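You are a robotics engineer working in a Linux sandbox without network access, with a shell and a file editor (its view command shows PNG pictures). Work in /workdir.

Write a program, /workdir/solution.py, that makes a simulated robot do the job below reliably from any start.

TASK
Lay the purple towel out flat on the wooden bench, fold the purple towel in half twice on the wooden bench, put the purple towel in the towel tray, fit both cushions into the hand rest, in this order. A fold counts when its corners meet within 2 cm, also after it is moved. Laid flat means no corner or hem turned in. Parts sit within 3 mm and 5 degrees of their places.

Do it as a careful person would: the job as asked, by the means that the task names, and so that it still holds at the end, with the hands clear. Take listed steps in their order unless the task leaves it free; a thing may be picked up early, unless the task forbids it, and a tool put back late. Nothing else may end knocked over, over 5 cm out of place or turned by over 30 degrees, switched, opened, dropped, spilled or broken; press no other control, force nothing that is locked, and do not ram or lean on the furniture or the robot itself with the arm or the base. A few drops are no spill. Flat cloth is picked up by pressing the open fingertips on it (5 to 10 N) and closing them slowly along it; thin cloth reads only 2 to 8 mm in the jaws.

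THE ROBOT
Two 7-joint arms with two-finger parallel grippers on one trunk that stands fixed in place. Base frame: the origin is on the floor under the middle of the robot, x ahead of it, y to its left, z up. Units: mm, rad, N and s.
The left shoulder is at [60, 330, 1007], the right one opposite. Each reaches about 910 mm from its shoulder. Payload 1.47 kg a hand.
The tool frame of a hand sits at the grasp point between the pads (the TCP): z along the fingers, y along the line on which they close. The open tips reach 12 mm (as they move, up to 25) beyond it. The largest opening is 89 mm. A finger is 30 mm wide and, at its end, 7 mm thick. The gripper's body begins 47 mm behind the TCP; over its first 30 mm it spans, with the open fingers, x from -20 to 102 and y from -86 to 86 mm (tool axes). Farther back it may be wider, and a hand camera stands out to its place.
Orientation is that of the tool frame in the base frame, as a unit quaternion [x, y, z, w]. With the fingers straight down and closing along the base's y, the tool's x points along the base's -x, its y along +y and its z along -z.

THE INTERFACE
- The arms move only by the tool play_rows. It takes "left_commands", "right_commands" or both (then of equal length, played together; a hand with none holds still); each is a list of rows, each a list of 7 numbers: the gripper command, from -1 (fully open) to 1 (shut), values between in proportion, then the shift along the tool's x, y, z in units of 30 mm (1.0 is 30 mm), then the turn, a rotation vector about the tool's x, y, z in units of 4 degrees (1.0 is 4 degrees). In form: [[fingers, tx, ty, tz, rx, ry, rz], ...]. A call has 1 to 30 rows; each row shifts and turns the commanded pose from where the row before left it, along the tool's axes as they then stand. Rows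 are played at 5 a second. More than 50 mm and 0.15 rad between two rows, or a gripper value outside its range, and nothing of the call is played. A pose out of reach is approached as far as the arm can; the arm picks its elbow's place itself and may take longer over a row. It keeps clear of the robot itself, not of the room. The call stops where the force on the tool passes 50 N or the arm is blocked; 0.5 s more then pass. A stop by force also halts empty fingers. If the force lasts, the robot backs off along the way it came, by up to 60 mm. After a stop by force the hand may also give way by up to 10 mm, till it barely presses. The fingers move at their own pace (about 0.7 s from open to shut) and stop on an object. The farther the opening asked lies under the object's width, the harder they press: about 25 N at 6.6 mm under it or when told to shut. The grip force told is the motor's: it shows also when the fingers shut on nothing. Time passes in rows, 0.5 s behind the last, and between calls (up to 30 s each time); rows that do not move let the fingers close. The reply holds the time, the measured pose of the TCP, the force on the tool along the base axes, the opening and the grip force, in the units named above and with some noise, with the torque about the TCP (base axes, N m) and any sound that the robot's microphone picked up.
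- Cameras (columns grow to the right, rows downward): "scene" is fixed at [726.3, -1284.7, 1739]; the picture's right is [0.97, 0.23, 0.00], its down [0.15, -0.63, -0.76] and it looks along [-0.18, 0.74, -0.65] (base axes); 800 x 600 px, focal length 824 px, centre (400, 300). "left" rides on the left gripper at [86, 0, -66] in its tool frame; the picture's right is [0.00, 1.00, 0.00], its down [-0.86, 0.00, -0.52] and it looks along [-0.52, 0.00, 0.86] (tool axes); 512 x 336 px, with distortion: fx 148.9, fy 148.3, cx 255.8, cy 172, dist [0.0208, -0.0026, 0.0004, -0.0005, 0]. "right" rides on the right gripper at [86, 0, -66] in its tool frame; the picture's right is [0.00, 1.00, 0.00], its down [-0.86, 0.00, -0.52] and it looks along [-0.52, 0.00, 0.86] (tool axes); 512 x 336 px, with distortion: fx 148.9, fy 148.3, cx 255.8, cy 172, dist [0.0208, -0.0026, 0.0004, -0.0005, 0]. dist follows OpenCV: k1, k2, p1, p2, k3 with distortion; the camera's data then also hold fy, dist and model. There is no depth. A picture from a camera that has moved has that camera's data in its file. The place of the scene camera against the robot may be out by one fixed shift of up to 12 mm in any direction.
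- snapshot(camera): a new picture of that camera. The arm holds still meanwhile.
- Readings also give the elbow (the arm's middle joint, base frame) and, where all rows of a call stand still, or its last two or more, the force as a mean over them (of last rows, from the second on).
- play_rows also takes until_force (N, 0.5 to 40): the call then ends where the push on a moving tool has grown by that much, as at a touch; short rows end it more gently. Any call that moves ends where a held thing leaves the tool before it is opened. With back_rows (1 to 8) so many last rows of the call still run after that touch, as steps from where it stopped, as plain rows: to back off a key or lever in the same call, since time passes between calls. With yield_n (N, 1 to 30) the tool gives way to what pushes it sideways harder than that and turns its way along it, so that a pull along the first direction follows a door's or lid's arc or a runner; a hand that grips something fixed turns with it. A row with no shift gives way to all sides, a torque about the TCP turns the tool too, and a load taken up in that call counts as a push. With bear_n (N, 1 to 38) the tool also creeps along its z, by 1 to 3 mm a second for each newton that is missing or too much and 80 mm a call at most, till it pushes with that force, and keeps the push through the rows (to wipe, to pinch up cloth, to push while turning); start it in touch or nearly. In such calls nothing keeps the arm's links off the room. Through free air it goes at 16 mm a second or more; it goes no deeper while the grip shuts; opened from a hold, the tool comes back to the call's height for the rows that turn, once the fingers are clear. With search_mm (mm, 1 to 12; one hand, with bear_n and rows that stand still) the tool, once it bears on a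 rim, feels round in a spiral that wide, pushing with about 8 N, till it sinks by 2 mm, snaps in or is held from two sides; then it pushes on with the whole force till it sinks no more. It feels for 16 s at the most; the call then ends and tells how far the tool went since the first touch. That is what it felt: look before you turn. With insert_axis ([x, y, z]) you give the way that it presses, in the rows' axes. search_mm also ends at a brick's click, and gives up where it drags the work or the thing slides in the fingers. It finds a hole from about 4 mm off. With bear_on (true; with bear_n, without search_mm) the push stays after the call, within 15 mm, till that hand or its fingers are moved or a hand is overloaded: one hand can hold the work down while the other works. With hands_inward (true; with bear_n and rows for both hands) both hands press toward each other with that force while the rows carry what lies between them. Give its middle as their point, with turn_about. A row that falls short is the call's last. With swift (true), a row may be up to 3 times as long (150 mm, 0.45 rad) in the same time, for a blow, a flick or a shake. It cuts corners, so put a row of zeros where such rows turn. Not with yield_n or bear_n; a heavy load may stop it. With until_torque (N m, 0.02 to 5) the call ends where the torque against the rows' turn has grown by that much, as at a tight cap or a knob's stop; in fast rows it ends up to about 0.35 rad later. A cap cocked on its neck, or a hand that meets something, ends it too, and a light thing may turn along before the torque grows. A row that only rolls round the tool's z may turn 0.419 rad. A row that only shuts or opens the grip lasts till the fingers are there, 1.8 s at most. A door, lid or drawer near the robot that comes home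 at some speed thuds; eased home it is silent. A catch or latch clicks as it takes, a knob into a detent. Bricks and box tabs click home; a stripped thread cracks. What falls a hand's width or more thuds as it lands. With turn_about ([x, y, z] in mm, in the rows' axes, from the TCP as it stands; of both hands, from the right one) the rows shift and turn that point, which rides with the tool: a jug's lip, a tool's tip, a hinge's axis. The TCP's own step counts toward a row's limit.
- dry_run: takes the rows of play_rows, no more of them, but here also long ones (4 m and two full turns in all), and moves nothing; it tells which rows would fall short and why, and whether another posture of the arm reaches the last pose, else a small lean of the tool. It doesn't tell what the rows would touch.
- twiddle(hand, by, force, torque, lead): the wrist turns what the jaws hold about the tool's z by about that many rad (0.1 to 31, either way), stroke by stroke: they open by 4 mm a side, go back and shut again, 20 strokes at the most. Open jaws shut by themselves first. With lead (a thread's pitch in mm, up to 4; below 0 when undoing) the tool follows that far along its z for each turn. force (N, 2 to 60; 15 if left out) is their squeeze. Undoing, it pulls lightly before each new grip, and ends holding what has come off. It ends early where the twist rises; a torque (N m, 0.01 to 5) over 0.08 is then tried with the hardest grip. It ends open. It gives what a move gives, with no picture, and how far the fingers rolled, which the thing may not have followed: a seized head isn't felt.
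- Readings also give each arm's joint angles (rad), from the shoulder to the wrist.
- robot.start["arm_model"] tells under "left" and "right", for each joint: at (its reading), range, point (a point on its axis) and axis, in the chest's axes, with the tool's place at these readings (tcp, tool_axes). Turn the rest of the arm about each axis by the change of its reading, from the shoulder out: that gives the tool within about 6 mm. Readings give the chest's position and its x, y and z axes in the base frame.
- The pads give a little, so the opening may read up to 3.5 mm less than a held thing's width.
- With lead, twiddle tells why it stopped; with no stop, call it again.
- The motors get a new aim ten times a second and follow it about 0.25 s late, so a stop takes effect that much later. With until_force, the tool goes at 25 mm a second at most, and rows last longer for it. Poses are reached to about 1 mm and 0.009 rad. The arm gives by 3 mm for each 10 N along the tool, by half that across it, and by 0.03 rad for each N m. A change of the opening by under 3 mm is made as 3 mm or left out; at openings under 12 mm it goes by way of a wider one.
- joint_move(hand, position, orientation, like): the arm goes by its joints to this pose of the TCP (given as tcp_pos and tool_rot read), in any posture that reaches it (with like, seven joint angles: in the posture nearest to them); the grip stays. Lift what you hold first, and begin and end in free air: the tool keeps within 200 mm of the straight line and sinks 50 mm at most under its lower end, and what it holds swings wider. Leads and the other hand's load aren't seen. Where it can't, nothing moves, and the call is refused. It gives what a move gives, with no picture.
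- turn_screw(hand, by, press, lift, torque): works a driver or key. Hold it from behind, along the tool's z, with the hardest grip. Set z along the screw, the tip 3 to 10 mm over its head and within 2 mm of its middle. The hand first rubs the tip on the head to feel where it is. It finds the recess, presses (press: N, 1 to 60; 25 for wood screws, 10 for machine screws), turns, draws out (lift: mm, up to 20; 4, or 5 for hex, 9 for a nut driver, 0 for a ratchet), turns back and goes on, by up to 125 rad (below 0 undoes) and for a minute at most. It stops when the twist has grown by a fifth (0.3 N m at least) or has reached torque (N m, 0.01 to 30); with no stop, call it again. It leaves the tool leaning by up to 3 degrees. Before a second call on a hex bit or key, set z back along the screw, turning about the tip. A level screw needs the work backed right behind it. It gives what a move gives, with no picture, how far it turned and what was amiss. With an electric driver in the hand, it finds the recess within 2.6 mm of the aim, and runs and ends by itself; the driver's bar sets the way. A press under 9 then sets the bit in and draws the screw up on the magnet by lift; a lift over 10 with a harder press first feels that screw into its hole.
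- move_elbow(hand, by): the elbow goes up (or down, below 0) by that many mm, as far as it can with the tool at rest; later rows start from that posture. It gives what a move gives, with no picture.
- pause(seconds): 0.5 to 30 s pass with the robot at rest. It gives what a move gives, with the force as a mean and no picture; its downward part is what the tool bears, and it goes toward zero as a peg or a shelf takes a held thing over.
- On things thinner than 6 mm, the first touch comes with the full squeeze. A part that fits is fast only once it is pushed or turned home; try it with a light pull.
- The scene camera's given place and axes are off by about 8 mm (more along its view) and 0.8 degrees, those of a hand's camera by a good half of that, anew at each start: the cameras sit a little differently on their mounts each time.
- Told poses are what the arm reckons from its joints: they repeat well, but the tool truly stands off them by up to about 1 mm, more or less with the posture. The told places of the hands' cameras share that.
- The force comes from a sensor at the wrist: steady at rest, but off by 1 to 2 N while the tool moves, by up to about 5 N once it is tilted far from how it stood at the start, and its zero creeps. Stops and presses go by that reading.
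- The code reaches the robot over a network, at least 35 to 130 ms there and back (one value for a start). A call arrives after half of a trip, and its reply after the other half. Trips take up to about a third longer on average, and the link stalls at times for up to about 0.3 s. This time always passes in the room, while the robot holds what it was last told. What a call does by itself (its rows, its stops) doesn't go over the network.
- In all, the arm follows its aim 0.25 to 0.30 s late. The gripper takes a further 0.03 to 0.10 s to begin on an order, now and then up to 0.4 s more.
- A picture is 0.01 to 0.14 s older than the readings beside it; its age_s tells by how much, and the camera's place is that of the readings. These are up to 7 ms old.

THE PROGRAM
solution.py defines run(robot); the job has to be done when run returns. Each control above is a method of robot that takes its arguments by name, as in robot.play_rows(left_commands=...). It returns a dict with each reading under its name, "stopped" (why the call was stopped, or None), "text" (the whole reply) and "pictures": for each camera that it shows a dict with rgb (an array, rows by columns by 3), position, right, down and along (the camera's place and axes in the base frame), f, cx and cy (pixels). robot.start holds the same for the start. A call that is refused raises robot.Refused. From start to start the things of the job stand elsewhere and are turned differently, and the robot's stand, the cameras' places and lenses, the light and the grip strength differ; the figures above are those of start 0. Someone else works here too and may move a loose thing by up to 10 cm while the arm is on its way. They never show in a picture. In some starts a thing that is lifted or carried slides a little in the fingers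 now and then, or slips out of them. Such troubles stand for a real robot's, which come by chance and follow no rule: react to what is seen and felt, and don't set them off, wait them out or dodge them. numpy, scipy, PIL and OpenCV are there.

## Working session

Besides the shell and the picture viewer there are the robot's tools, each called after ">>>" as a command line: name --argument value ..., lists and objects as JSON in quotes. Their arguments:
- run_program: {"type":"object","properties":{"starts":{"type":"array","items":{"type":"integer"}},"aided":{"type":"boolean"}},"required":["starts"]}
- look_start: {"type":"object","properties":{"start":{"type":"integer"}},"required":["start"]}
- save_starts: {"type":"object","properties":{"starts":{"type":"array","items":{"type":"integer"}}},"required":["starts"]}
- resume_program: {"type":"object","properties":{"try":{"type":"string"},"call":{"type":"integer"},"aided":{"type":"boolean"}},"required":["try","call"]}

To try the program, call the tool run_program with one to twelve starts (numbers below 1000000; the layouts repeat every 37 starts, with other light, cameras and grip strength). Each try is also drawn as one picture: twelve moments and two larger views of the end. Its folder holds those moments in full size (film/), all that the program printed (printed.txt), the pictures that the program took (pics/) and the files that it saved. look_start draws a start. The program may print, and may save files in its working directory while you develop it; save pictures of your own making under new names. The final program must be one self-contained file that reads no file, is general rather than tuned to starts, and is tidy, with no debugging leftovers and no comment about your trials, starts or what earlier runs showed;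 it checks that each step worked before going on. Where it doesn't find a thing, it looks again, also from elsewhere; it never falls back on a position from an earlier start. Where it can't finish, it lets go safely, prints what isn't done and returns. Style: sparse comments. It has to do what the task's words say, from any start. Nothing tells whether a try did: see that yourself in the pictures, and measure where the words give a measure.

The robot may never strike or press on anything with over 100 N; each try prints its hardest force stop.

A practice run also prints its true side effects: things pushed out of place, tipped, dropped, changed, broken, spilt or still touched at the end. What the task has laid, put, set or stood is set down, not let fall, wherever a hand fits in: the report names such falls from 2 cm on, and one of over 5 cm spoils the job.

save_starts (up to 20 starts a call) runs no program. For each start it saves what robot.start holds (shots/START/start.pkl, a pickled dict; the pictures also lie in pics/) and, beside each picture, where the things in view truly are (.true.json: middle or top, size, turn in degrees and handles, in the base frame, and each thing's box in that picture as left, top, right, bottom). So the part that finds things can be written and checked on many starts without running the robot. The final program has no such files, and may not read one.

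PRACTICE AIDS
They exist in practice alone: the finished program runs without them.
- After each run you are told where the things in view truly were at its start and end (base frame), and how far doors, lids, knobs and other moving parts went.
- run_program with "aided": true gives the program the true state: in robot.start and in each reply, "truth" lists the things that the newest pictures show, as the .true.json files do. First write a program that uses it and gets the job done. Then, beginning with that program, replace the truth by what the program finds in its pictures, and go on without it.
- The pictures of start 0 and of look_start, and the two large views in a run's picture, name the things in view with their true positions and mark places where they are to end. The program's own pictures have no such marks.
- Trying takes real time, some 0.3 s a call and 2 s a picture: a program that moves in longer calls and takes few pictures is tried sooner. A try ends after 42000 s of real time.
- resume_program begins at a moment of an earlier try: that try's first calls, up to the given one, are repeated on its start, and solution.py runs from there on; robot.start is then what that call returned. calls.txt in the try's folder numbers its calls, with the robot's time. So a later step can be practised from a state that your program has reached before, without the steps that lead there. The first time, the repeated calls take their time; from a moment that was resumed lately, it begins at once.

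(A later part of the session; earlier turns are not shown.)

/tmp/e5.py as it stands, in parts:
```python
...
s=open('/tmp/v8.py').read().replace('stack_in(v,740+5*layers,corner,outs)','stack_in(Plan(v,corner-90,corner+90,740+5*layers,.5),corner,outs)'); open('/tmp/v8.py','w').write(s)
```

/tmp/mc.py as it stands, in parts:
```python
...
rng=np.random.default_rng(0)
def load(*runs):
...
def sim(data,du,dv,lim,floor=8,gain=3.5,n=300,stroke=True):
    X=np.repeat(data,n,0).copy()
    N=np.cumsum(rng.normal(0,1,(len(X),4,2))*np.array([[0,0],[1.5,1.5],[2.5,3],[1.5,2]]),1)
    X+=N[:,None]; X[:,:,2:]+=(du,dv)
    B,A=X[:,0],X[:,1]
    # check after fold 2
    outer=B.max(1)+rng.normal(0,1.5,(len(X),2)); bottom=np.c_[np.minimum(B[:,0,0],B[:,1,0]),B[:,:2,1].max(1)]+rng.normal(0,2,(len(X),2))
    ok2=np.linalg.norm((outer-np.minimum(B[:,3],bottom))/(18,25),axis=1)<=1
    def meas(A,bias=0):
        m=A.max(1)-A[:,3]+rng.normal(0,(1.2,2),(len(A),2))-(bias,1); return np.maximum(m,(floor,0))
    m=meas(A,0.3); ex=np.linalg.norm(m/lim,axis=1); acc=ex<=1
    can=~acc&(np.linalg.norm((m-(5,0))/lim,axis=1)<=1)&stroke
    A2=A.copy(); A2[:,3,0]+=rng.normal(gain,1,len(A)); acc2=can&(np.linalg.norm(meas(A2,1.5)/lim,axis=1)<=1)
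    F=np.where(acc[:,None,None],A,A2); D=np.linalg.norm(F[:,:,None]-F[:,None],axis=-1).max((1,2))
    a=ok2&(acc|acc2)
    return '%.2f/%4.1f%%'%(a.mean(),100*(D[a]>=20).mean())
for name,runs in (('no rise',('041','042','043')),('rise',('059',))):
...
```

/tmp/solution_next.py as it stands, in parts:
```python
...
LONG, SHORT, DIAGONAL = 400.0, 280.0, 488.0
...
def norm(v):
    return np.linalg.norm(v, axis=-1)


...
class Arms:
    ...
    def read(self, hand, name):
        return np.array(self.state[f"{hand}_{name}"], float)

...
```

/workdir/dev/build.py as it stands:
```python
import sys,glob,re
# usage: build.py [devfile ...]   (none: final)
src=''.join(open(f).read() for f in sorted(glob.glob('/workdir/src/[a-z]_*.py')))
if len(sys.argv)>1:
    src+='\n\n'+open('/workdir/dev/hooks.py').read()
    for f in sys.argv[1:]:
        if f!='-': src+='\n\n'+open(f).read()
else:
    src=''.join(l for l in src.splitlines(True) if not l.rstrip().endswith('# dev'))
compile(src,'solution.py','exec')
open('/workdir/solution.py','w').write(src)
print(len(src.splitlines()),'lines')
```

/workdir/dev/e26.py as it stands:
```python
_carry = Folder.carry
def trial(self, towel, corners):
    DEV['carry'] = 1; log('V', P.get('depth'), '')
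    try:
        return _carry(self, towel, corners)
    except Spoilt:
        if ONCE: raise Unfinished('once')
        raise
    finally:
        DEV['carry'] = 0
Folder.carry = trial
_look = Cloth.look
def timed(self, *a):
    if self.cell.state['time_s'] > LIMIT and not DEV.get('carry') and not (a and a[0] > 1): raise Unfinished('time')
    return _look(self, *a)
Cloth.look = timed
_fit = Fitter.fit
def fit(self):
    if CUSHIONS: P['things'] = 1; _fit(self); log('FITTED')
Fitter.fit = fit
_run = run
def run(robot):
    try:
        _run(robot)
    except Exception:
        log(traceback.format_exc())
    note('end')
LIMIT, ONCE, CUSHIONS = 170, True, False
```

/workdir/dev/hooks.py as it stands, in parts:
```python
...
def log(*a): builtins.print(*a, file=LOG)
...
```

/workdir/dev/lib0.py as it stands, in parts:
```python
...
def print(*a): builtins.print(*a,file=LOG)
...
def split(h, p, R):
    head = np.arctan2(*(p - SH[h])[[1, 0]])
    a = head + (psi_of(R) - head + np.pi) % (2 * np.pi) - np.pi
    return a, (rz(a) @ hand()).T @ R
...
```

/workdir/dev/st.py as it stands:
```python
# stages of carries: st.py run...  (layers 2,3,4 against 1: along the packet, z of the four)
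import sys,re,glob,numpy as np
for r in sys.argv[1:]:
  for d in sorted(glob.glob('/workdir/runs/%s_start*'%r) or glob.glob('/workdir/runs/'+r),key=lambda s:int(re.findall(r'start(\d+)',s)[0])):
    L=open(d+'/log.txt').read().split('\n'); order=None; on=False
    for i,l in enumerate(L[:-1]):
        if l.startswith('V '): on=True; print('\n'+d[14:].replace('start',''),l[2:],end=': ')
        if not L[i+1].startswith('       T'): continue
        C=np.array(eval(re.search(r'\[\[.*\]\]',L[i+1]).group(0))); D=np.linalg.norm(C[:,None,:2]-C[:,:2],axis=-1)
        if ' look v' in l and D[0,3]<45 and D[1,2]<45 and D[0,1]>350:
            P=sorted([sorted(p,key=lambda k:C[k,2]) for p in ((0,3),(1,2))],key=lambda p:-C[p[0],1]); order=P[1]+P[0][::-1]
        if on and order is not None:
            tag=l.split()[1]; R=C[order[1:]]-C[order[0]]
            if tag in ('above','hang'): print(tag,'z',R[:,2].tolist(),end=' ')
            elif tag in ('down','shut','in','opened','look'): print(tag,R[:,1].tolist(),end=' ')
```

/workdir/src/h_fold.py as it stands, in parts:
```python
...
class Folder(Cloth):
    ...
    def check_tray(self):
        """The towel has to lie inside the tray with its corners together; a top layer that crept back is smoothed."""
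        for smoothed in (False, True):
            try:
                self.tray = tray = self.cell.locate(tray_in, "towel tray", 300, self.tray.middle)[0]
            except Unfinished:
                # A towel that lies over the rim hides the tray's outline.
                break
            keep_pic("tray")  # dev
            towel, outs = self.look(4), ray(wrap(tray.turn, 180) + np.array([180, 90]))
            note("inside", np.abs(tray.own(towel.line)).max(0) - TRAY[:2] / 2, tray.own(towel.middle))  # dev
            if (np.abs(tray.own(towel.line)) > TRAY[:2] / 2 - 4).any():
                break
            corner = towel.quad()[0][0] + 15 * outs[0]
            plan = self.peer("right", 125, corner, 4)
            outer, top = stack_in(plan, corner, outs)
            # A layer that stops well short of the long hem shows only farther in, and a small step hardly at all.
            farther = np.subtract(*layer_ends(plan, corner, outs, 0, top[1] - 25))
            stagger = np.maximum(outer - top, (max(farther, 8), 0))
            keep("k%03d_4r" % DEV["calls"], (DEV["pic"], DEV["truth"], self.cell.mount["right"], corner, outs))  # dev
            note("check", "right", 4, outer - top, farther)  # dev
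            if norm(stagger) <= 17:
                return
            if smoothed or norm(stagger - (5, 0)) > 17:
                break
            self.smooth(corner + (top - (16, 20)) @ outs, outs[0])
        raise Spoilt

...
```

```bash
cd /workdir && for r in 036 037 041 042 043 044; do f=$(ls -d runs/${r}_start*/ | head -1); echo == $r; sed -n '/def fold_forward/,/return self.fold/p' $f/solution.py | grep -v '^$' | sed -n '4,9p'; grep -h 'depth, inset\|taken =' $f/solution.py; done; diff <(sed -n '/^class Folder/,/def stow/p' runs/041_start0/solution.py) <(sed -n '/^class Folder/,/def stow/p' runs/043_start1/solution.py)
```

```text
== 036
            # The next fold pushes the upper layer out at its end, so that layer is laid a little to the right.
            middle = sum(mates.values()) / 2
            way = bearing(mates["left"] - mates["right"]) - 90
            return {hand: middle + turned(np.array([35 + side * P.get("k", 4), side * (LONG / 2 - 17) - P.get("s", 5)]), way) for hand, side in SIDE.items()}
        hem = unit(far_right - far_left)
        self.middle = (corners.mean(0) + corners[:2].mean(0)) / 2
        depth, inset, clear = ((36, 18, 10), (46, 30, 3))[layers - 1]
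== 037
            # The next fold pushes the upper layer out at its end, so that layer is laid a little to the right.
            middle = sum(mates.values()) / 2
            way = bearing(mates["left"] - mates["right"]) - 90
            return {hand: middle + turned(np.array([35 + side * P.get("k", 4), side * (LONG / 2 - 17) - P.get("s", 5)]), way) for hand, side in SIDE.items()}
        hem = unit(far_right - far_left)
        self.middle = (corners.mean(0) + corners[:2].mean(0)) / 2
        depth, inset, clear = ((36, 18, 10), (46, 30, 3))[layers - 1]
== 041
            # The next fold pushes the upper layer out at its end, so that layer is laid a little to the right.
            middle = sum(mates.values()) / 2
            way = bearing(mates["left"] - mates["right"]) - 90
            return {hand: middle + turned(np.array([35 + side * P.get("k", 6), side * (LONG / 2 - 17) - P.get("s", 7.5)]), way) for hand, side in SIDE.items()}
        hem = unit(far_right - far_left)
        self.middle = (corners.mean(0) + corners[:2].mean(0)) / 2
        depth, inset, clear = ((36, 18, 10), (46, 30, 3))[layers - 1]
== 042
            mates = {hand: corner_in(views[hand], self.cell.top + 5, mates[hand], outs[hand]) for hand in HANDS}
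            middle, way = sum(mates.values()) / 2, bearing(mates["left"] - mates["right"]) - 90
            # The next fold pushes the upper layer out at its end, so that layer is laid a little to the right.
            spots = {"left": np.array([41, LONG / 2 - 29]), "right": np.array([29, 5 - LONG / 2])}
            return mates, {hand: middle + turned(spots[hand], way) for hand in HANDS}
        hem = unit(far_right - far_left)
        depth, inset, clear, short = ((36, 18, 10, 0), (46, 30, 3, 3))[layers - 1]
            taken = stripe + 5 - gap if gap else 33
== 043
            mates = {hand: corner_in(views[hand], self.cell.top + 5, mates[hand], outs[hand]) for hand in HANDS}
            middle, way = sum(mates.values()) / 2, bearing(mates["left"] - mates["right"]) - 90
            # The next fold pushes the upper layer out at its end, so that layer is laid a little to the right.
            spots = {"left": np.array([38, LONG / 2 - 24.5]), "right": np.array([32, 9.5 - LONG / 2])}
            return mates, {hand: middle + turned(spots[hand], way) for hand in HANDS}
        hem = unit(far_right - far_left)
        depth, inset, clear = ((36, 18, 10), (46, 30, 3))[layers - 1]
            taken = stripe + 7 - gap if gap else 35
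== 044
            mates = {hand: corner_in(views[hand], self.cell.top + 5, mates[hand], outs[hand]) for hand in HANDS}
            middle, way = sum(mates.values()) / 2, bearing(mates["left"] - mates["right"]) - 90
            # The next fold pushes the upper layer out at its end, so that layer is laid a little to the right.
            spots = {"left": np.array([38, LONG / 2 - 24.5]), "right": np.array([32, 9.5 - LONG / 2])}
            return mates, {hand: middle + turned(spots[hand], way) for hand in HANDS}
        hem = unit(far_right - far_left)
        depth, inset, short, clear = ((36, 18, 0, 10), (46, 30, 3, 3))[layers - 1]
            taken = stripe + 7 - gap if gap else 35
4,6c4,10
<     def check(self, hand, turn, corner, outs, layers, limit):
<         """Looks straight down on a stack of corners, which has to be even."""
<         cell, ahead = self.cell, 14 * (ray(turn) @ outs.sum(0) < 0)
---
>     def __init__(self, cell):
>         super().__init__(cell)
>         self.overhang = 0.0
> 
>     def peer(self, hand, turn, corner, layers, ahead=0):
>         """Looks straight down on a stack of corners from close by."""
>         cell = self.cell
8,12c12,21
<         stagger = stagger_in(cell.picture(hand), cell.top + 5 * layers, corner, outs)
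<         keep("k%03d_%d%s" % (DEV["calls"], layers, hand[0]), (DEV["pic"], DEV["truth"], cell.mount[hand], corner, outs))  # dev
<         note("check", hand, layers, stagger)  # dev
<         if norm(stagger / limit) > P.get("strict", 1):
<             raise Spoilt
---
>         return Plan(cell.picture(hand), corner - 90, corner + 90, cell.top + 5 * layers, 0.5)
> 
>     def scoop(self, pivot, inward, turn, openings, floor, leans):
>         """Poses in which the inner finger stays over the pivot while the outer one slides along the floor."""
>         stations = []
>         for opening, lean in np.broadcast(openings, np.radians(leans)):
>             tips = raised(pivot - inward * opening / 2 * np.cos(lean), floor + (7 + opening / 2) * np.sin(lean))
>             at = pose(tips, turn, inward * np.degrees(lean))
>             stations.append(shifted(at, -frame(at)[:, 2] * tip_length(opening)))
>         return np.array(stations)
17c26
<         Over the mates the hands look again, and aim turns what they see into better goals.
---
>         Over the mates the hands look again, and aim turns what they see into better mates and goals.
19c28
<         cell, bites = self.cell, {}
---
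>         cell, bites, outs, goals = self.cell, {}, {}, {}
23a33,34
>             outs[hand] = np.array([bite.still, -hem])
>             goals[hand] = mate - (44, inset) @ outs[hand]
26,31d36
<         mates = {hand: mate for hand, (_, mate, _) in grips.items()}
<         outs = {hand: np.array([bites[hand].still, -hem]) for hand, (_, _, hem) in grips.items()}
<         goals = {hand: mates[hand] - (44, inset - P.get("skew", -3) * (layers - 1)) @ outs[hand] for hand in grips}
< 
<         def room(lean):
<             return min(slack(hand, cell.over(goals[hand] + 44 * bite.still, 25, 0, -bite.still * lean)) for hand, bite in bites.items())
33,36c38,46
<         def arc(angles):
<             return {hand: [cell.over(bite.spot + (goals[hand] - bite.spot) * (1 - np.cos(a)) / 2,
<                                      0.4 * norm(goals[hand] - bite.spot) * np.sin(a) + 3 * layers + (3.5 * layers + 3 + clear) * a / np.pi,
<                                      bite.turn, bite.still * lean * min(np.cos(a), 0)) for a in np.radians(angles)] for hand, bite in bites.items()}
---
>         def room(hand, lean):
>             way = bites[hand].still
>             return slack(hand, cell.over(goals[hand] + 44 * way, 25, 0, -way * lean))
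> 
>         def station(hand, angle):
>             bite, span = bites[hand], goals[hand] - bites[hand].spot
>             height = 0.4 * norm(span) * np.sin(angle) + 3 * layers + (3.5 * layers + 3 + clear) * angle / np.pi
>             spot = bite.spot + span * (1 - np.cos(angle)) / 2
>             return cell.over(spot, height, bite.turn, bite.still * lean * min(np.cos(angle), 0))
38c48
<         lean = next((lean for lean in range(22, 0, -2) if room(lean) > 2), 0)
---
>         lean = next((lean for lean in range(22, 0, -2) if all(room(hand, lean) > 2 for hand in grips)), 0)
39a50
>         mates = {hand: mate for hand, (_, mate, _) in grips.items()}
41c52
<             cell.move(arc(angles), 30)
---
>             cell.move({hand: [station(hand, angle) for angle in np.radians(angles)] for hand in grips}, 30)
45,50c56,57
<             views = {}
<             for hand in grips:
<                 views[hand] = cell.picture(hand)
<                 keep("d%03d_%d%s" % (DEV["calls"], layers, hand[0]), (DEV["pic"], DEV["truth"], cell.mount[hand], mates[hand], outs[hand], goals[hand]))  # dev
<                 mates[hand] = corner_in(views[hand], cell.top + 6 * layers - 1, mates[hand], outs[hand])
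<             before, goals = goals, aim(views, mates, outs, goals)
---
>             before, (mates, goals) = goals, aim({hand: cell.picture(hand) for hand in grips}, mates, outs, goals)
>             if layers == 2: keep("d%03d_2l" % DEV["calls"], (DEV["pic"], DEV["truth"], cell.mount["left"], grips["left"][1], outs["left"], before["left"]))  # dev
54c61
<         cell.move(arc([180]), 5)
---
>         cell.move({hand: station(hand, np.pi) for hand in grips}, 5)
56,58c63,65
<         openings = np.arange(8 + 5 * layers, depth + 10 + 10 * layers, 7.0)
<         cell.trace({hand: self.scoop(goals[hand] - 2 * layers * bite.still, -bite.still, bite.turn, openings, cell.top + 6 * layers + clear, lean)
<                     for hand, bite in bites.items()}, openings)
---
>         openings, floor = np.arange(8 + 5 * layers, depth + 10 + 10 * layers, 7.0), cell.top + 6 * layers + clear
>         cell.trace({hand: self.scoop(goals[hand] - 2 * layers * b.still, -b.still, b.turn, openings, floor, lean)
>                     for hand, b in bites.items()}, openings)
60c67
<         cell.move({hand: pose(cell.at(hand)[:3] + raised(8 * bite.still, 75), bite.turn) for hand, bite in bites.items()}, 20)
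---
>         cell.move({hand: pose(cell.at(hand)[:3] + raised(8 * b.still, 75), b.turn) for hand, b in bites.items()}, 20)
63c70
<             self.check(hand, bite.turn, mates[hand], outs[hand][::-1] if layers == 1 else outs[hand], 2 * layers, ((18, 14), (20, 18))[layers - 1])
---
>             self.check_fold(hand, bite.turn, mates[hand], outs[hand], layers)
65a73,86
>     def check_fold(self, hand, turn, mate, outs, layers):
>         """The corners have to meet; the lowest is hidden by now, but it was seen before it was covered."""
>         if layers == 1:
>             outs, bottom, limit, ahead = outs[::-1], (0, 0), (19, 17), 0
>         else:
>             bottom, limit, ahead = (-self.overhang, 0), (18, 25), 28
>         outer, top = stack_in(self.peer(hand, turn, mate, 2 * layers, ahead), mate, outs)
>         keep("k%03d_%d%s" % (DEV["calls"], 2 * layers, hand[0]), (DEV["pic"], DEV["truth"], self.cell.mount[hand], mate, outs))  # dev
>         note("check", hand, 2 * layers, outer - top, outer - bottom)  # dev
>         if norm((outer - np.minimum(top, bottom)) / limit) > 1:
>             raise Spoilt
>         if hand == "right":
>             self.overhang = max(outer[0], 0)
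> 
69a91,92
>             mates = {hand: corner_in(views[hand], self.cell.top + 5, mates[hand], outs[hand]) for hand in HANDS}
>             middle, way = sum(mates.values()) / 2, bearing(mates["left"] - mates["right"]) - 90
71,73c94,95
<             middle = sum(mates.values()) / 2
<             way = bearing(mates["left"] - mates["right"]) - 90
<             return {hand: middle + turned(np.array([35 + side * P.get("k", 6), side * (LONG / 2 - 17) - P.get("s", 7.5)]), way) for hand, side in SIDE.items()}
---
>             spots = {"left": np.array([38, LONG / 2 - 24.5]), "right": np.array([32, 9.5 - LONG / 2])}
>             return mates, {hand: middle + turned(spots[hand], way) for hand in HANDS}
83a106,108
>             view, goal, (ahead, aside) = views["left"], goals["left"], outs["left"]
>             reach = hem_reach(cloth_near(view, self.cell.top + 11, near_right, outs["left"]), 0, -30)
>             mate = near_right + ahead * (reach if abs(reach) < 34 else -13)
85,86c110
<             goal, (ahead, aside) = goals["left"], outs["left"]
<             plan = Plan(views["left"], goal - 100, goal + 100, self.cell.top + 23, 0.5)
---
>             plan = Plan(view, goal - 100, goal + 100, self.cell.top + 23, 0.5)
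88,89c112,114
<             note("stripe", stripe, gap)  # dev
<             return {"left": goal + ahead * ((mates["left"] - goal) @ ahead - (stripe + P.get("over2", 5) - gap if gap else 33))}
---
>             note("stripe", stripe, gap, reach)  # dev
>             taken = stripe + 7 - gap if gap else 35
>             return {"left": mate}, {"left": goal + ahead * ((mate - goal) @ ahead - taken)}
94,102d118
<     def scoop(self, pivot, inward, turn, openings, floor, leans):
<         """Poses in which the inner finger stays over the pivot while the outer one slides along the floor."""
<         stations = []
<         for opening, lean in np.broadcast(openings, np.radians(leans)):
<             tips = raised(pivot - inward * opening / 2 * np.cos(lean), floor + (7 + opening / 2) * np.sin(lean))
<             at = pose(tips, turn, inward * np.degrees(lean))
<             stations.append(shifted(at, -frame(at)[:, 2] * tip_length(opening)))
<         return np.array(stations)
< 
104,105c120,121
<         """Takes the folded towel by its far side and tows it over the tray's rim; its layers would shift if it hung free."""
<         cell, tray, middle, depth = self.cell, self.tray, corners.mean(0), P.get("depth", 66)
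---
>         """Takes the folded towel by its far side and tows it over the tray's rim; hanging free, its layers shift."""
>         cell, tray, middle, depth = self.cell, self.tray, corners.mean(0), P.get("depth", 72)
108c124
<         pivot, swing = end + inward * depth + unit(corners[2] - corners[3]) * P.get("aside", 30), wrap(bearing(back) - bearing(inward))
---
>         pivot, swing = end + inward * depth + unit(corners[2] - corners[3]) * 30, wrap(bearing(back) - bearing(inward))
111c127
<         openings = np.arange(depth + 16, 19, -6.0)
---
>         openings = np.arange(88, 19, -6.0)
126c142
<             lean = P.get("tilt", 25) - np.degrees(np.arcsin((height - 8) / (150 - depth)))
---
>             lean = 25 - np.degrees(np.arcsin((height - 8) / (150 - depth)))
129,134c145,147
<         low, high = P.get("low", 25), P.get("high", 55)
<         goal = tray.middle + turned(pivot - middle, swing) - 8 * back
<         gate, swing = goal + 193 * back, swing - P.get("over", 10)
<         head = turned(inward, swing)
<         bend = [towed(pivot - 20 * inward + 25 * (turned(back, swing * part) - back), low, part) for part in (0, 0.33, 0.67, 1)]
<         cell.move({"right": bend}, 15)
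---
>         goal, swing = tray.middle + turned(pivot - middle, swing) - 8 * back, swing - 10
>         cell.move({"right": [towed(pivot - 20 * inward + 25 * (turned(back, swing * part) - back), 25, part)
>                              for part in (0, 0.33, 0.67, 1)]}, 15)
136c149
<         cell.move({"right": towed(gate, high)}, 20)
---
>         cell.move({"right": towed(goal + 193 * back, 55)}, 20)
138c151
<         cell.move({"right": towed(goal + 45 * back, high)}, 15)
---
>         cell.move({"right": towed(goal + 45 * back, 55)}, 15)
140c153
<         stations = self.scoop(goal, head, turn + swing, openings, cell.top + 6, light)[:1:-1]
---
>         stations = self.scoop(goal, turned(inward, swing), turn + swing, openings, cell.top + 6, light)[:1:-1]
142d154
<         self.middle = tray.middle
148c160,166
<         self.tray = tray = cell.locate(tray_in, "towel tray", 300, tray.middle)[0]
---
>         self.middle = tray.middle
>         self.check_tray()
>         return True
> 
>     def check_tray(self):
>         """The towel has to lie inside the tray, with its corners still together."""
>         self.tray = tray = self.cell.locate(tray_in, "towel tray", 300, self.tray.middle)[0]
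150c168
<         towel = self.look(4)
---
>         towel, outs = self.look(4), ray(wrap(tray.turn, 180) + np.array([180, 90]))
154,155c172,180
<         self.check("right", 125, towel.quad()[0][0] + 15 * across(back), np.array([across(back), back]), 4, 19)
<         return True
---
>         corner = towel.quad()[0][0] + 15 * outs[0]
>         plan = self.peer("right", 125, corner, 4)
>         outer, top = stack_in(plan, corner, outs)
>         # A layer that stops well short of the long hem shows only farther in.
>         farther = np.subtract(*layer_ends(plan, corner, outs, 0, top[1] - 25))
>         keep("k%03d_4r" % DEV["calls"], (DEV["pic"], DEV["truth"], self.cell.mount["right"], corner, outs))  # dev
>         note("check", "right", 4, outer - top, farther)  # dev
>         if norm((outer - top) / (19, 14)) > 1 or farther > 19:
>             raise Spoilt
```

```bash
cd /workdir && cat > /tmp/f1.py <<'E'
import sys,glob,re,ast,numpy as np
rows=[]
K={'036':(4,5),'037':(4,5),'041':(6,7.5),'042':(6,12),'043':(3,7.5),'059':(3,7.5),'060':(3,7.5)}
for r in sys.argv[1:] or K:
  for f in sorted(glob.glob('/workdir/runs/%s_start*/log.txt'%r)):
    L=open(f).read().split('\n'); s=f.split('start')[1].split('/')[0]
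    def T(i): return np.array(ast.literal_eval(re.search(r'T (\[\[.*\]\])',L[i]).group(1)),float)
    for i,l in enumerate(L):
        if not l.startswith('* lean'): continue
        j=max(k for k in range(i) if ' shut ' in L[k])
        if ' r [' not in L[j] or ' l [' not in L[j]: continue
        try:
            d=next(k for k in range(i,i+30) if ' drawn ' in L[k]); e=next(k for k in range(i,i+30) if ' released ' in L[k]); p=max(k for k in range(j) if ' press ' in L[k])
            P0,S,D,E=T(p+1),T(j+1),T(d+1),T(e+1)
        except Exception: continue
        w=[float(x) for x in re.findall(r' w([\d.]+)',L[j])]; wd=[float(x) for x in re.findall(r' w([\d.]+)',L[d])]
        tcp=lambda l:[np.array(x.split(),float)[:3] for x in re.findall(r' [lr] \[([^\]]*)\]',l)]
        far=np.argsort(-P0[:,0])[:2]; far=far[np.argsort(-P0[far,1])]; near=np.argsort(P0[:,0])[:2]; near=near[np.argsort(-P0[near,1])]
        Y=E[near[0],:2]-E[near[1],:2]; Y/=np.linalg.norm(Y); X=np.array([Y[1],-Y[0]])
        out=[]
        for h in (0,1):
            a,b=far[h],near[h]
            off=E[a,:2]-E[b,:2]; grip=tcp(L[d])[h][:2]
            out.append((w[h],wd[h],(P0[a,:2]-tcp(L[p])[h][:2])@X,(S[a,:2]-tcp(L[j])[h][:2])@X,S[a,2]-740,P0[a,2]-740,(grip-E[a,:2])@X,off@X-(K.get(r,(0,0))[0]*(1,-1)[h]),off@Y+K.get(r,(0,0))[1],E[a,2]-740,E[b,2]-740,(E[b,:2]-D[b,:2])@X))
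        rows.append(out)
        if len(sys.argv)>1: print(r,s.rjust(3),l[2:],' | '.join(' '.join('%5.1f'%v if k<2 else '%3.0f'%v for k,v in enumerate(o)) for o in out))
R=np.array(rows); np.save('/tmp/f1.npy',R); np.set_printoptions(precision=2,suppress=True,linewidth=200)
print('w wd edge-start edge-shut zshut zpress reach offx offy zend zmate matemove',len(R))
for h in (0,1):
    print('mean',R[:,h].mean(0)); print('sd  ',R[:,h].std(0)); print('corr offx',np.corrcoef(R[:,h].T)[7]); print('corr offy',np.corrcoef(R[:,h].T)[8])
    print(np.percentile(R[:,h,7],[2,5,10,25,50,75,90,95,98]),np.percentile(R[:,h,8],[2,5,10,25,50,75,90,95,98]))
E
python3 /tmp/f1.py; python3 /tmp/f1.py 059 060 | head -24
```

```text
w wd edge-start edge-shut zshut zpress reach offx offy zend zmate matemove 94
mean [  4.76   4.4    8.49   0.7   12.28   8.77  32.41 -10.81  -1.28  12.88   6.67  -0.75]
sd   [0.74 0.66 2.35 0.87 8.16 4.22 5.69 5.22 3.1  4.03 3.31 1.34]
corr offx [-0.09 -0.21 -0.1  -0.24  0.05 -0.08 -0.83  1.    0.23  0.39 -0.33 -0.02]
corr offy [ 0.05  0.06 -0.22 -0.09  0.14 -0.08 -0.18  0.23  1.   -0.04  0.03 -0.28]
[-23.33 -19.01 -16.24 -13.26 -10.69  -7.61  -4.64  -3.53  -1.26] [-8.9  -6.41 -5.23 -2.88 -0.83  0.7   2.24  3.51  4.48]
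mean [ 4.79  4.11  8.95  1.17 13.17  7.91 22.58  6.16  2.55 11.93  3.8  -0.42]
sd   [1.19 0.67 3.35 1.23 9.65 4.76 3.69 3.44 3.26 3.72 1.2  0.81]
corr offx [ 0.05 -0.02  0.22  0.35 -0.25 -0.28 -0.71  1.   -0.34  0.32  0.13  0.04]
corr offy [ 0.01 -0.16 -0.22 -0.14  0.21  0.22  0.16 -0.34  1.    0.03 -0.11  0.07]
[-0.95  0.6   2.15  4.49  6.15  8.09 10.13 11.21 12.7 ] [-2.99 -2.45 -1.17  0.21  2.33  4.65  7.37  8.39  9.29]
059 100 lean 22   4.9   4.3   7   1  12  10  37 -12  -1  10   5   0 |   4.9   4.9  10   1  12   6  23   4   4  14   3   0
059 101 lean 22   4.5   4.5   8   1   2   6  31  -8  -2  19   3  -1 |   7.2   4.0   9  -0  22  10  20   6   1   8   3  -1
059 103 lean 22   6.4   6.0  10   2   2   8  28  -4  -2  18   8   0 |   4.3   3.2  11   0  28   3  30  -2   8  12   5  -1
059 105 lean 22   4.8   4.8   9  -1   5   6  34 -13  -0  14  10  -3 |   4.1   4.1  11  -1  27  11  25   4   1   8   3   0
059 106 lean 22   4.8   4.8   7   1   3   6  27  -5   2  21   3  -1 |   4.4   4.4   8   2   3   3  26   2   1  10   3   0
059 107 lean 22   4.5   4.5   8   1  19  13  31 -12  -1  11  10  -1 |   4.8   2.9   8  -0  25   9  22   5   1   9   3  -1
059 108 lean 22   4.3   4.1  11  -1  25   9  32  -9   1  14   3  -1 |   6.7   3.6  11  -1  25   8  22   5   5   8   3  -1
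059 109 lean 22   4.3   4.3   5  -0  27   8  31  -9  -1  10   3   0 |   4.3   4.3   9   2   3   8  26   3   2   9   3   0
059  21 lean 22   6.0   4.3  13   1  18   8  34 -18  -4   8  10   5 |   8.4   4.3  11  -1  21   8  22   8  -3   7   4  -1
059  23 lean 22   4.3   4.3  10   0   3   6  38 -15  -5  11   4   1 |   3.6   3.6   8  -1  26  15  23   8  -1   4   3   0
059  24 lean 22   4.8   4.3   4  -1  15   4  41 -15   5  13   8  -1 |   4.3   4.3   8   2   2   5  24   5   2  14   4   0
059   9 lean 22   4.3   4.3   7   0  14  10  30 -13  -0  10  10   0 |   8.4   4.8   9   3   8   4  20   7   1  14   3   0
060   0 lean 22   4.4   4.4   6   0  12   8  30  -5   4  12   5  -1 |   3.2   2.7   0  -0  27  20  30  -4  10   8   3   0
060  10 lean 22   5.6   5.6  11   2  13   9  49 -22   0   5   8  -3 |   3.2   3.2  11   1  15   6  22   3   9  15   5   0
060  14 lean 22   5.9   3.1   6  -1  28  19  28  -4  -2   9   3   0 |   3.9   3.9  11  -0  26   8  24   6   3   8   3   0
060  15 lean 22   6.0   5.6  11   2  14   9  31 -10   1  12   9  -2 |   4.4   4.4  11  -0  26   9  25   5   5   8   3   0
060  17 lean 22   6.1   4.3  11   3  15  11  40 -18  -6  14   9  -0 |   4.0   3.6  12   2  10   7  17   8   1  16   7   0
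060  28 lean 22   5.1   4.8  12   1   8   6  31 -13  -2  18   8  -1 |   4.5   4.5   9   1   2   5  25   5  -1  15   6   0
060   3 lean 22   4.8   4.8   7  -0   3   5  28  -9   1  18   9  -1 |   4.8   4.8  10   2   3   7  24   7  -2  15   5   0
060  33 lean 22   7.6   8.0   7   3  11   8  36 -13   1  12  10  -1 |   8.8   5.2   7   4   5   3  23   7   4  15   5  -1
060  54 lean 22   4.4   4.4   9  -0   6   3  42 -19  -9  16  10  -1 |   3.7   3.2   8   3   2   3  10  15  -6  16   7   0
060   6 lean 22   4.8   4.4   6   1  17   7  42 -15   1  11  11  -1 |   4.4   4.4   9   1   2   5  24   5   1  15   3   0
060  63 lean 22   4.8   4.4   9   2  10   9  56 -31  -8   6   4   1 |   4.8   4.8  12   1   6   6  27  -1  -4  11   3  -1
060  71 lean 22   5.9   4.8  12   1   7   3  32 -12  -2  17   4  -1 |   4.8   4.8  13   2   2   3  25   7   2  19   4  -2
```

```bash
cd /workdir; for g in "036 037" 041 042 "043 059 060"; do echo "== $g"; python3 /tmp/f1.py $g | grep '^mean\|^sd\|^w wd'; done; cat > /tmp/mc2.py <<'E'
exec(open('/tmp/mc.py').read().split('def sim')[0])
np.set_printoptions(precision=1,suppress=True,linewidth=200)
for g in (('041',),('042',),('043',),('059','060')):
    d=np.diff(load(*g),axis=2).transpose(0,1,3,2).reshape(-1,2,6)
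    print(g,len(d),'pre',np.median(d[:,0],0),'post',np.median(d[:,1],0),'chg',np.median(d[:,1]-d[:,0],0),'sd',(d[:,1]-d[:,0]).std(0))
E
python3 /tmp/mc2.py
```

```text
== 036 037
w wd edge-start edge-shut zshut zpress reach offx offy zend zmate matemove 25
mean [ 4.6   4.37  9.04  0.89 10.36  8.72 30.68 -9.05 -2.19 13.44  6.6  -1.34]
sd   [0.59 0.57 1.55 0.53 6.58 2.88 3.65 3.99 2.45 3.51 2.99 1.35]
mean [ 4.85  4.24  8.47  1.11 15.08  8.36 22.65  5.71  1.57 11.28  3.6  -0.19]
sd   [1.07 0.42 3.68 1.11 9.55 4.89 3.12 2.43 2.86 3.38 0.8  0.69]
== 041
w wd edge-start edge-shut zshut zpress reach offx offy zend zmate matemove 22
mean [ 4.55  4.41  7.87  0.56 13.45  9.73 31.24 -9.88 -0.65 12.86  5.95 -0.47]
sd   [0.35 0.4  2.8  0.86 9.28 5.4  2.86 3.03 2.47 4.1  3.82 1.02]
mean [ 4.8   3.9   7.82  0.89 15.27 10.09 22.07  5.92  3.72 11.82  3.64 -0.68]
sd   [0.98 0.58 3.8  1.09 8.86 5.32 3.26 2.55 2.84 4.18 1.02 0.97]
== 042
w wd edge-start edge-shut zshut zpress reach offx offy zend zmate matemove 12
mean [  4.87   3.84   8.27   0.26  16.5    9.08  31.1  -11.02   0.16  11.75   7.58  -0.57]
sd   [1.1  0.48 1.69 0.98 7.78 4.01 4.51 5.52 3.4  2.62 3.66 1.08]
mean [ 4.56  4.23 10.06  1.84 10.5   6.25 20.92 10.31  3.66 12.42  3.75 -0.19]
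sd   [1.01 1.17 3.7  1.37 9.77 4.51 5.24 3.56 2.92 3.73 1.01 0.57]
== 043 059 060
w wd edge-start edge-shut zshut zpress reach offx offy zend zmate matemove 35
mean [  4.97   4.6    8.57   0.81  11.46   8.09  34.84 -12.59  -1.52  12.89   6.86  -0.58]
sd   [0.79 0.78 2.59 0.95 7.93 4.12 7.46 6.31 3.49 4.6  2.95 1.45]
mean [ 4.82  4.12  9.61  1.17 11.4   6.8  23.43  5.21  2.14 12.29  4.06 -0.5 ]
sd   [1.41 0.6  2.2  1.26 9.59 3.71 3.43 3.47 3.56 3.56 1.51 0.79]
('041',) 18 pre [  4.5   6.  -12.    1.    0.   -3.5] post [  2.5   4.  -17.5  -2.5   1.    2. ] chg [-1.  -1.5 -5.5 -3.   0.   4.5] sd [3.7 2.6 5.8 7.3 2.1 5.2]
('042',) 10 pre [ 9.   5.5 -7.5 -2.   2.  -3.5] post [  5.5   3.5 -16.   -9.5   2.5  -1.5] chg [-1.5 -1.5 -7.5 -7.5  1.   4.5] sd [2.8 2.  5.6 9.4 2.9 5.3]
('043',) 7 pre [  5.   5. -11.  -2.   5.  -6.] post [  2.   3. -16.  -3.   7.   0.] chg [-2. -1. -4. -1.  1.  6.] sd [3.6 2.3 4.1 6.  2.6 5.3]
('059', '060') 17 pre [  5.   6. -12.  -1.   1.  -7.] post [  4.   4. -16.  -4.   1.  -3.] chg [ 0. -2. -6. -3.  1.  3.] sd [3.9 2.6 5.  4.  2.8 7. ]
```

```bash
cd /workdir && cat dev/e27.py; cat /tmp/b.sh /tmp/l.sh; for r in 046 047 048 049 050 051 052 053; do d=$(ls -d runs/${r}_*); echo == $d; tail -n 12 $d/solution.py | grep -i 'P\[\|P.update\|X *=' ; grep -a 'T \[\[\|check' $d/log.txt | cut -c1-110 | tail -5; done
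```

```text
def stack(tag):
    shot('scene', 'tmp'); C = corners().astype(float)
    if 'order' not in DEV:
        k = int(np.argmin(C[:, 2]))
        if C[k, 2] > 750: k = int(np.argmax(C[:, 2])) ^ 1
        DEV['order'] = [k, 3 - k, (3 - k) ^ 1, k ^ 1]
    C = C[DEV['order']]; T = thing('towel tray')[0]; outs = ray(wrap(T['yaw'] + 90, 180) + np.array([180, 90]))
    Q = C[:, :2] @ outs.T
    log('R', tag, 'D %.1f' % norm(Q[:, None] - Q).max(), 'rel4', np.round(Q[:3] - Q[3]).astype(int).tolist(), 'z', (C[:, 2] - 744).astype(int).tolist(), 'L4', (C[3, :2] - T['centre'][:2]) @ outs.T, 'tray', T['centre'][:2], T['yaw'])
    return C, outs
def wipe(cell, start, by, force, turn, step=4):
    cell.jaws['right'] = 0
    cell.move({'right': cell.over(start, 70, turn)}, 25)
    cell.move({'right': cell.over(start, 36, turn)}, 12)
    cell.grip(['right'], *[0] * 6, bear_n=force); note('press'); log('   tip', cell.at('right')[2] - tip_length(0) - 744)
    cell.shift(['right'], by, step, bear_n=force); note('wiped'); log('   tip', cell.at('right')[2] - tip_length(0) - 744)
    cell.shift(['right'], [0, 0, 40], 15)
def view(cell, C, name):
    cell.jaws['right'] = OPEN
    Folder(cell).peer('right', 125, C[3, :2], 4); keep_pic(name)
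def run(robot):
    try:
        cell = Cell(robot); cell.top = 740.0
        trial(cell)
    except Exception:
        log(traceback.format_exc())
def slide(cell, start, by, height, turn, step=4, lean=(0, 0), jaws=0):
    cell.jaws['right'] = jaws
    cell.move({'right': cell.over(start, 60, turn, lean)}, 25)
    cell.move({'right': cell.over(start, height + 4, turn, lean)}, 8); note('press')
    cell.shift(['right'], by, step); note('wiped'); stack('under')
    cell.shift(['right'], [0, 0, 35], 15)
def stretch(cell, start, way, height, lo=15, hi=75, tilt=0.0, n=8):
    """inner finger at start, outer one moves along way"""
    turn = wrist_turn('right', start, bearing(way) + 90)
    ops = np.linspace(lo, hi, n); st = []
    for o in ops:
        lean = -np.degrees(np.arcsin(tilt / (o + 7)))
        at = pose(raised(start + way * (o + 7) / 2, 744 + height), turn, -way * lean)
        st.append(shifted(at, -frame(at)[:, 2] * tip_length(o)))
    cell.jaws['right'] = lo
    cell.move({'right': shifted(st[0], [0, 0, 40])}, 25)
    cell.move({'right': st[0]}, 10); note('press')
    cell.trace({'right': st}, ops); note('wiped'); stack('under')
    cell.shift(['right'], [0, 0, 35], 15)
def square(cell, stop, way, height, by, n=6, low=1.5):
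    """outer finger's pad stands at stop, inner one draws the top along way"""
    turn = wrist_turn('right', stop, bearing(way) + 90)
    ops = np.linspace(88, 88 - by, n); st = []
    for o in ops:
        lean = np.arcsin((height - low) / (o + 7))
        at = pose(raised(stop - way * o / 2 * np.cos(lean), 744 + low + (7 + o / 2) * np.sin(lean)), turn, -way * np.degrees(lean))
        st.append(shifted(at, -frame(at)[:, 2] * tip_length(o)))
    cell.jaws['right'] = 88
    cell.move({'right': shifted(st[0], [0, 0, 45])}, 25)
    cell.move({'right': st[0]}, 10); note('press'); stack('down')
    cell.trace({'right': st}, ops); note('wiped'); stack('under'); snap('right', 'sq')
    cell.shift(['right'], raised(way * 4, 40), 15)
cd /workdir; echo "def trial(f, cell, cs): log('$1'); carry(f, cs, $1)" > dev/x.py; python3 dev/build.py dev/e28.py dev/e29.py dev/x.py >/dev/null
d=$(ls -d /workdir/runs/* | tail -1); echo $d $(date +%T); grep -v '^ *T \[\|^mount\|^ *\[\|^\* raise' $d/log.txt | cut -c1-100
== runs/046_start109
       T [[300, -393, 759], [303, -389, 754], [296, -375, 747], [320, -387, 766]] open 0.25 top 789
       T [[299, -393, 759], [303, -389, 754], [296, -375, 747], [319, -387, 766]] open 0.25 top 789
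       T [[299, -393, 759], [303, -389, 754], [296, -375, 747], [319, -387, 766]] open 0.25 top 789
       T [[299, -393, 759], [303, -389, 754], [296, -375, 747], [319, -387, 766]] open 0.25 top 789
== runs/047_start109
       T [[288, -392, 759], [292, -388, 754], [284, -374, 747], [305, -386, 769]] open 0.26 top 785
       T [[288, -393, 759], [292, -389, 754], [284, -374, 747], [306, -387, 771]] open 0.26 top 785
       T [[273, -389, 759], [277, -385, 754], [269, -372, 747], [291, -383, 771]] open 0.26 top 785
       T [[273, -390, 760], [277, -385, 755], [269, -372, 747], [292, -384, 773]] open 0.26 top 785
       T [[266, -389, 780], [267, -384, 773], [269, -372, 747], [282, -381, 780]] open 0.25 top 783
== runs/048_start109
       T [[290, -396, 761], [294, -392, 755], [287, -377, 747], [307, -392, 768]] open 0.25 top 786
       T [[289, -396, 759], [293, -392, 754], [286, -377, 747], [305, -392, 767]] open 0.25 top 787
       T [[281, -399, 759], [285, -395, 754], [277, -381, 747], [297, -394, 767]] open 0.25 top 784
       T [[281, -399, 759], [285, -395, 754], [277, -381, 747], [297, -394, 767]] open 0.25 top 784
       T [[271, -402, 761], [275, -397, 755], [270, -383, 747], [286, -397, 766]] open 0.26 top 784
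== runs/049_start109
       T [[300, -393, 759], [303, -389, 754], [296, -375, 747], [320, -387, 767]] open 0.25 top 789
       T [[290, -395, 768], [292, -392, 763], [285, -381, 754], [309, -393, 795]] open 0.24 top 795
       T [[273, -403, 757], [278, -396, 755], [271, -382, 747], [290, -397, 769]] open 0.26 top 781
       T [[277, -383, 765], [283, -377, 764], [278, -365, 754], [295, -382, 782]] open 0.24 top 782
== runs/050_start109
       T [[299, -391, 761], [302, -387, 754], [296, -372, 747], [314, -388, 764]] open 0.26 top 787
       T [[297, -389, 760], [302, -384, 754], [295, -369, 747], [314, -385, 768]] open 0.26 top 779
       T [[296, -388, 758], [301, -381, 753], [296, -366, 747], [315, -379, 763]] open 0.26 top 777
       T [[296, -387, 758], [302, -380, 754], [296, -365, 747], [315, -380, 767]] open 0.26 top 778
       T [[295, -388, 758], [300, -381, 754], [295, -365, 748], [311, -383, 763]] open 0.27 top 778
== runs/051_start109
       T [[297, -361, 759], [300, -357, 754], [295, -352, 747], [318, -354, 769]] open 0.26 top 787
       T [[297, -357, 759], [300, -353, 754], [295, -350, 747], [318, -351, 769]] open 0.25 top 787
       T [[299, -389, 759], [302, -385, 754], [297, -375, 747], [320, -383, 769]] open 0.25 top 788
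       T [[298, -389, 759], [301, -385, 754], [296, -375, 747], [317, -383, 767]] open 0.25 top 788
       T [[295, -390, 760], [298, -385, 754], [293, -375, 747], [311, -384, 764]] open 0.26 top 787
== runs/052_start109
       T [[297, -389, 760], [301, -385, 754], [295, -370, 747], [314, -385, 764]] open 0.26 top 787
       T [[296, -389, 759], [300, -385, 754], [294, -370, 747], [313, -385, 767]] open 0.26 top 787
* check right 4 [21.5 12. ] 21.0
    f.check_tray()
  File "solution.py", line 1309, in check_tray
== runs/053_start109
```

View /workdir/runs/060_start71/film.png

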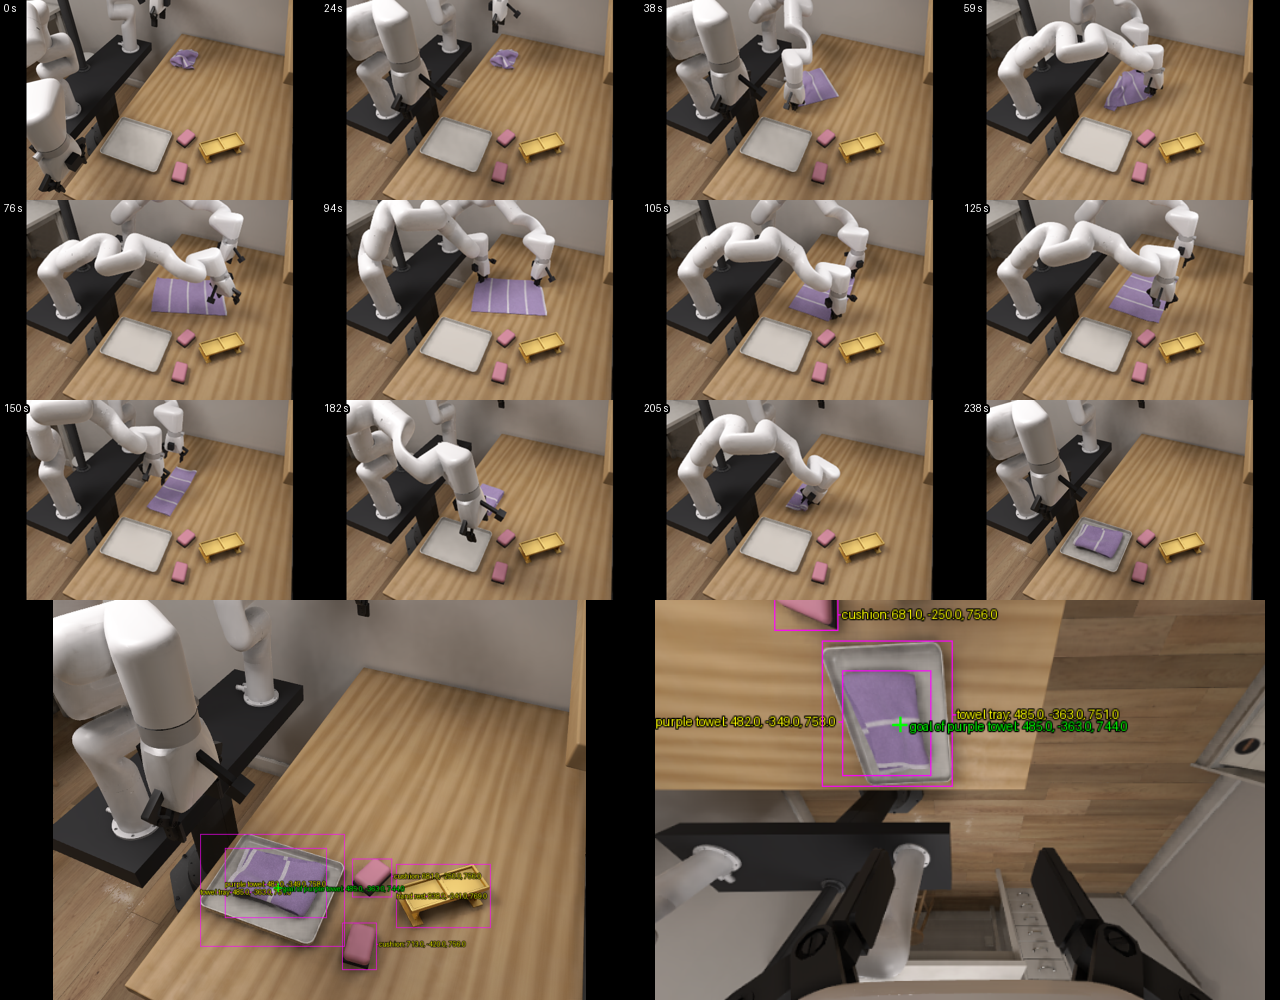

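```bash
cd /workdir && cat > /tmp/mc3.py <<'E'
exec(open('/tmp/mc.py').read().split('def sim')[0])
def k6(d,w=1):
    d=d.copy(); d[:,0,3,1]+=3.5*w; d[:,1,3,1]+=2.5*w; return d
def sim(data,du,dv,lim,gain=2.7,n=600):
    X=np.repeat(data,n,0).copy()
    N=np.cumsum(rng.normal(0,1,(len(X),4,2))*np.array([[0,0],[1.5,1.5],[2.5,2.5],[1.5,2]]),1)
    X+=N[:,None]; X[:,:,2:]+=(du,dv)
    B,A=X[:,0],X[:,1]
    outer=B.max(1)+rng.normal(0,1.5,(len(X),2)); bottom=np.c_[np.minimum(B[:,0,0],B[:,1,0]),B[:,:2,1].max(1)]+rng.normal(0,2,(len(X),2))
    ok2=np.linalg.norm((outer-np.minimum(B[:,3],bottom))/(18,25),axis=1)<=1
    def meas(A,bias=0):
        m=A.max(1)-A[:,3]+rng.normal(0,(1.1,1.7),(len(A),2))-(bias,0); return np.maximum(m,(8,0))
    nr=lambda m:np.linalg.norm(m,axis=1)
    m=meas(A,0); acc=nr(m)<=lim[0]
    can=~acc&(nr(m-(5,0))<=lim[1])
    A2=A.copy(); A2[:,3,0]+=rng.normal(gain,1.3,len(A)); acc2=can&(nr(meas(A2,0.5))<=lim[1])
    F=np.where(acc[:,None,None],A,A2); D=np.linalg.norm(F[:,:,None]-F[:,None],axis=-1).max((1,2))
    a=ok2&(acc|acc2)
    return '%.2f/%4.1f%%'%(a.mean(),100*(D[a]>=20).mean())
for name,d in (('no rise k6',np.concatenate([load('041','042'),k6(load('043'))])),('no rise k3',np.concatenate([k6(load('041','042'),-1),load('043')])),('rise k3',load('059','060')),('rise k6',k6(load('059','060')))):
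    print(name,len(d))
    for lim in ((17,17),(17,18),(17,18.5),(18,19)):
        print(str(lim).ljust(11),' '.join('%s:%s'%((du,dv),sim(d,du,dv,np.array(lim))) for du,dv in ((0,0),(0,-2),(0,-4),(0,-6),(-2,-2),(-2,-4),(2,-2))))
E
python3 /tmp/mc3.py
```

```text
no rise k6 35
(17, 17)    (0, 0):0.46/ 7.5% (0, -2):0.44/ 5.8% (0, -4):0.40/ 3.8% (0, -6):0.35/ 2.4% (-2, -2):0.45/ 6.2% (-2, -4):0.40/ 4.3% (2, -2):0.40/ 4.8%
(17, 18)    (0, 0):0.52/ 8.5% (0, -2):0.49/ 6.6% (0, -4):0.45/ 4.6% (0, -6):0.39/ 3.9% (-2, -2):0.50/ 7.6% (-2, -4):0.45/ 5.7% (2, -2):0.45/ 5.4%
(17, 18.5)  (0, 0):0.54/ 9.4% (0, -2):0.51/ 7.6% (0, -4):0.47/ 5.3% (0, -6):0.42/ 4.5% (-2, -2):0.52/ 7.9% (-2, -4):0.49/ 6.3% (2, -2):0.46/ 6.0%
(18, 19)    (0, 0):0.56/10.9% (0, -2):0.54/ 8.7% (0, -4):0.50/ 7.4% (0, -6):0.44/ 5.5% (-2, -2):0.55/10.0% (-2, -4):0.51/ 8.1% (2, -2):0.48/ 7.5%
no rise k3 35
(17, 17)    (0, 0):0.42/ 5.4% (0, -2):0.37/ 3.2% (0, -4):0.31/ 1.9% (0, -6):0.25/ 1.6% (-2, -2):0.38/ 3.9% (-2, -4):0.31/ 2.3% (2, -2):0.33/ 2.9%
(17, 18)    (0, 0):0.46/ 5.9% (0, -2):0.42/ 4.1% (0, -4):0.36/ 2.3% (0, -6):0.29/ 1.5% (-2, -2):0.42/ 4.5% (-2, -4):0.37/ 3.1% (2, -2):0.37/ 3.0%
(17, 18.5)  (0, 0):0.48/ 5.9% (0, -2):0.44/ 4.1% (0, -4):0.39/ 2.4% (0, -6):0.32/ 1.7% (-2, -2):0.46/ 5.1% (-2, -4):0.40/ 3.6% (2, -2):0.39/ 3.4%
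(18, 19)    (0, 0):0.50/ 6.9% (0, -2):0.46/ 4.9% (0, -4):0.41/ 3.7% (0, -6):0.34/ 2.7% (-2, -2):0.48/ 6.1% (-2, -4):0.43/ 4.8% (2, -2):0.41/ 4.2%
rise k3 17
(17, 17)    (0, 0):0.30/ 0.4% (0, -2):0.26/ 0.3% (0, -4):0.20/ 0.4% (0, -6):0.15/ 0.3% (-2, -2):0.26/ 0.5% (-2, -4):0.21/ 0.3% (2, -2):0.22/ 0.5%
(17, 18)    (0, 0):0.37/ 0.8% (0, -2):0.30/ 0.6% (0, -4):0.25/ 0.8% (0, -6):0.19/ 0.6% (-2, -2):0.32/ 0.6% (-2, -4):0.25/ 0.8% (2, -2):0.27/ 0.8%
(17, 18.5)  (0, 0):0.39/ 1.7% (0, -2):0.34/ 1.0% (0, -4):0.28/ 0.8% (0, -6):0.21/ 0.6% (-2, -2):0.35/ 1.3% (-2, -4):0.29/ 0.5% (2, -2):0.30/ 1.2%
(18, 19)    (0, 0):0.43/ 2.9% (0, -2):0.37/ 2.6% (0, -4):0.30/ 2.1% (0, -6):0.23/ 1.9% (-2, -2):0.38/ 2.4% (-2, -4):0.31/ 1.9% (2, -2):0.33/ 2.1%
rise k6 17
(17, 17)    (0, 0):0.39/ 2.2% (0, -2):0.34/ 1.3% (0, -4):0.28/ 1.5% (0, -6):0.23/ 1.8% (-2, -2):0.34/ 2.0% (-2, -4):0.29/ 0.8% (2, -2):0.30/ 1.4%
(17, 18)    (0, 0):0.47/ 2.4% (0, -2):0.40/ 2.3% (0, -4):0.34/ 2.3% (0, -6):0.27/ 1.8% (-2, -2):0.41/ 2.6% (-2, -4):0.35/ 1.8% (2, -2):0.37/ 2.1%
(17, 18.5)  (0, 0):0.49/ 3.4% (0, -2):0.43/ 2.7% (0, -4):0.36/ 2.9% (0, -6):0.30/ 3.0% (-2, -2):0.44/ 3.1% (-2, -4):0.38/ 2.5% (2, -2):0.38/ 2.8%
(18, 19)    (0, 0):0.53/ 5.2% (0, -2):0.46/ 4.8% (0, -4):0.39/ 4.1% (0, -6):0.34/ 5.2% (-2, -2):0.47/ 4.9% (-2, -4):0.41/ 4.1% (2, -2):0.41/ 5.1%
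```

```bash
cd /workdir && python3 - <<'E'
p='src/h_fold.py'; s=open(p).read()
def rep(a,b):
    global s
    assert s.count(a)==1,a
    s=s.replace(a,b)
rep('if norm(stagger) <= 17:','if norm(stagger) <= (18 if smoothed else 17):')
rep('norm(stagger - (5, 0)) > 17:','norm(stagger - (5, 0)) > 18:')
rep('np.array([38, LONG / 2 - 24.5]), "right": np.array([32, 9.5 - LONG / 2])','np.array([41, LONG / 2 - 24.5]), "right": np.array([30, 9.5 - LONG / 2])')
open(p,'w').write(s)
E
python3 dev/build.py && cp solution.py /tmp/solution_next.py; awk 'length>120' solution.py | wc -l; python3 dev/build.py dev/e26.py && python3 -c "import ast;ast.parse(open('solution.py').read())"
```

```text
1474 lines
0
1658 lines
```

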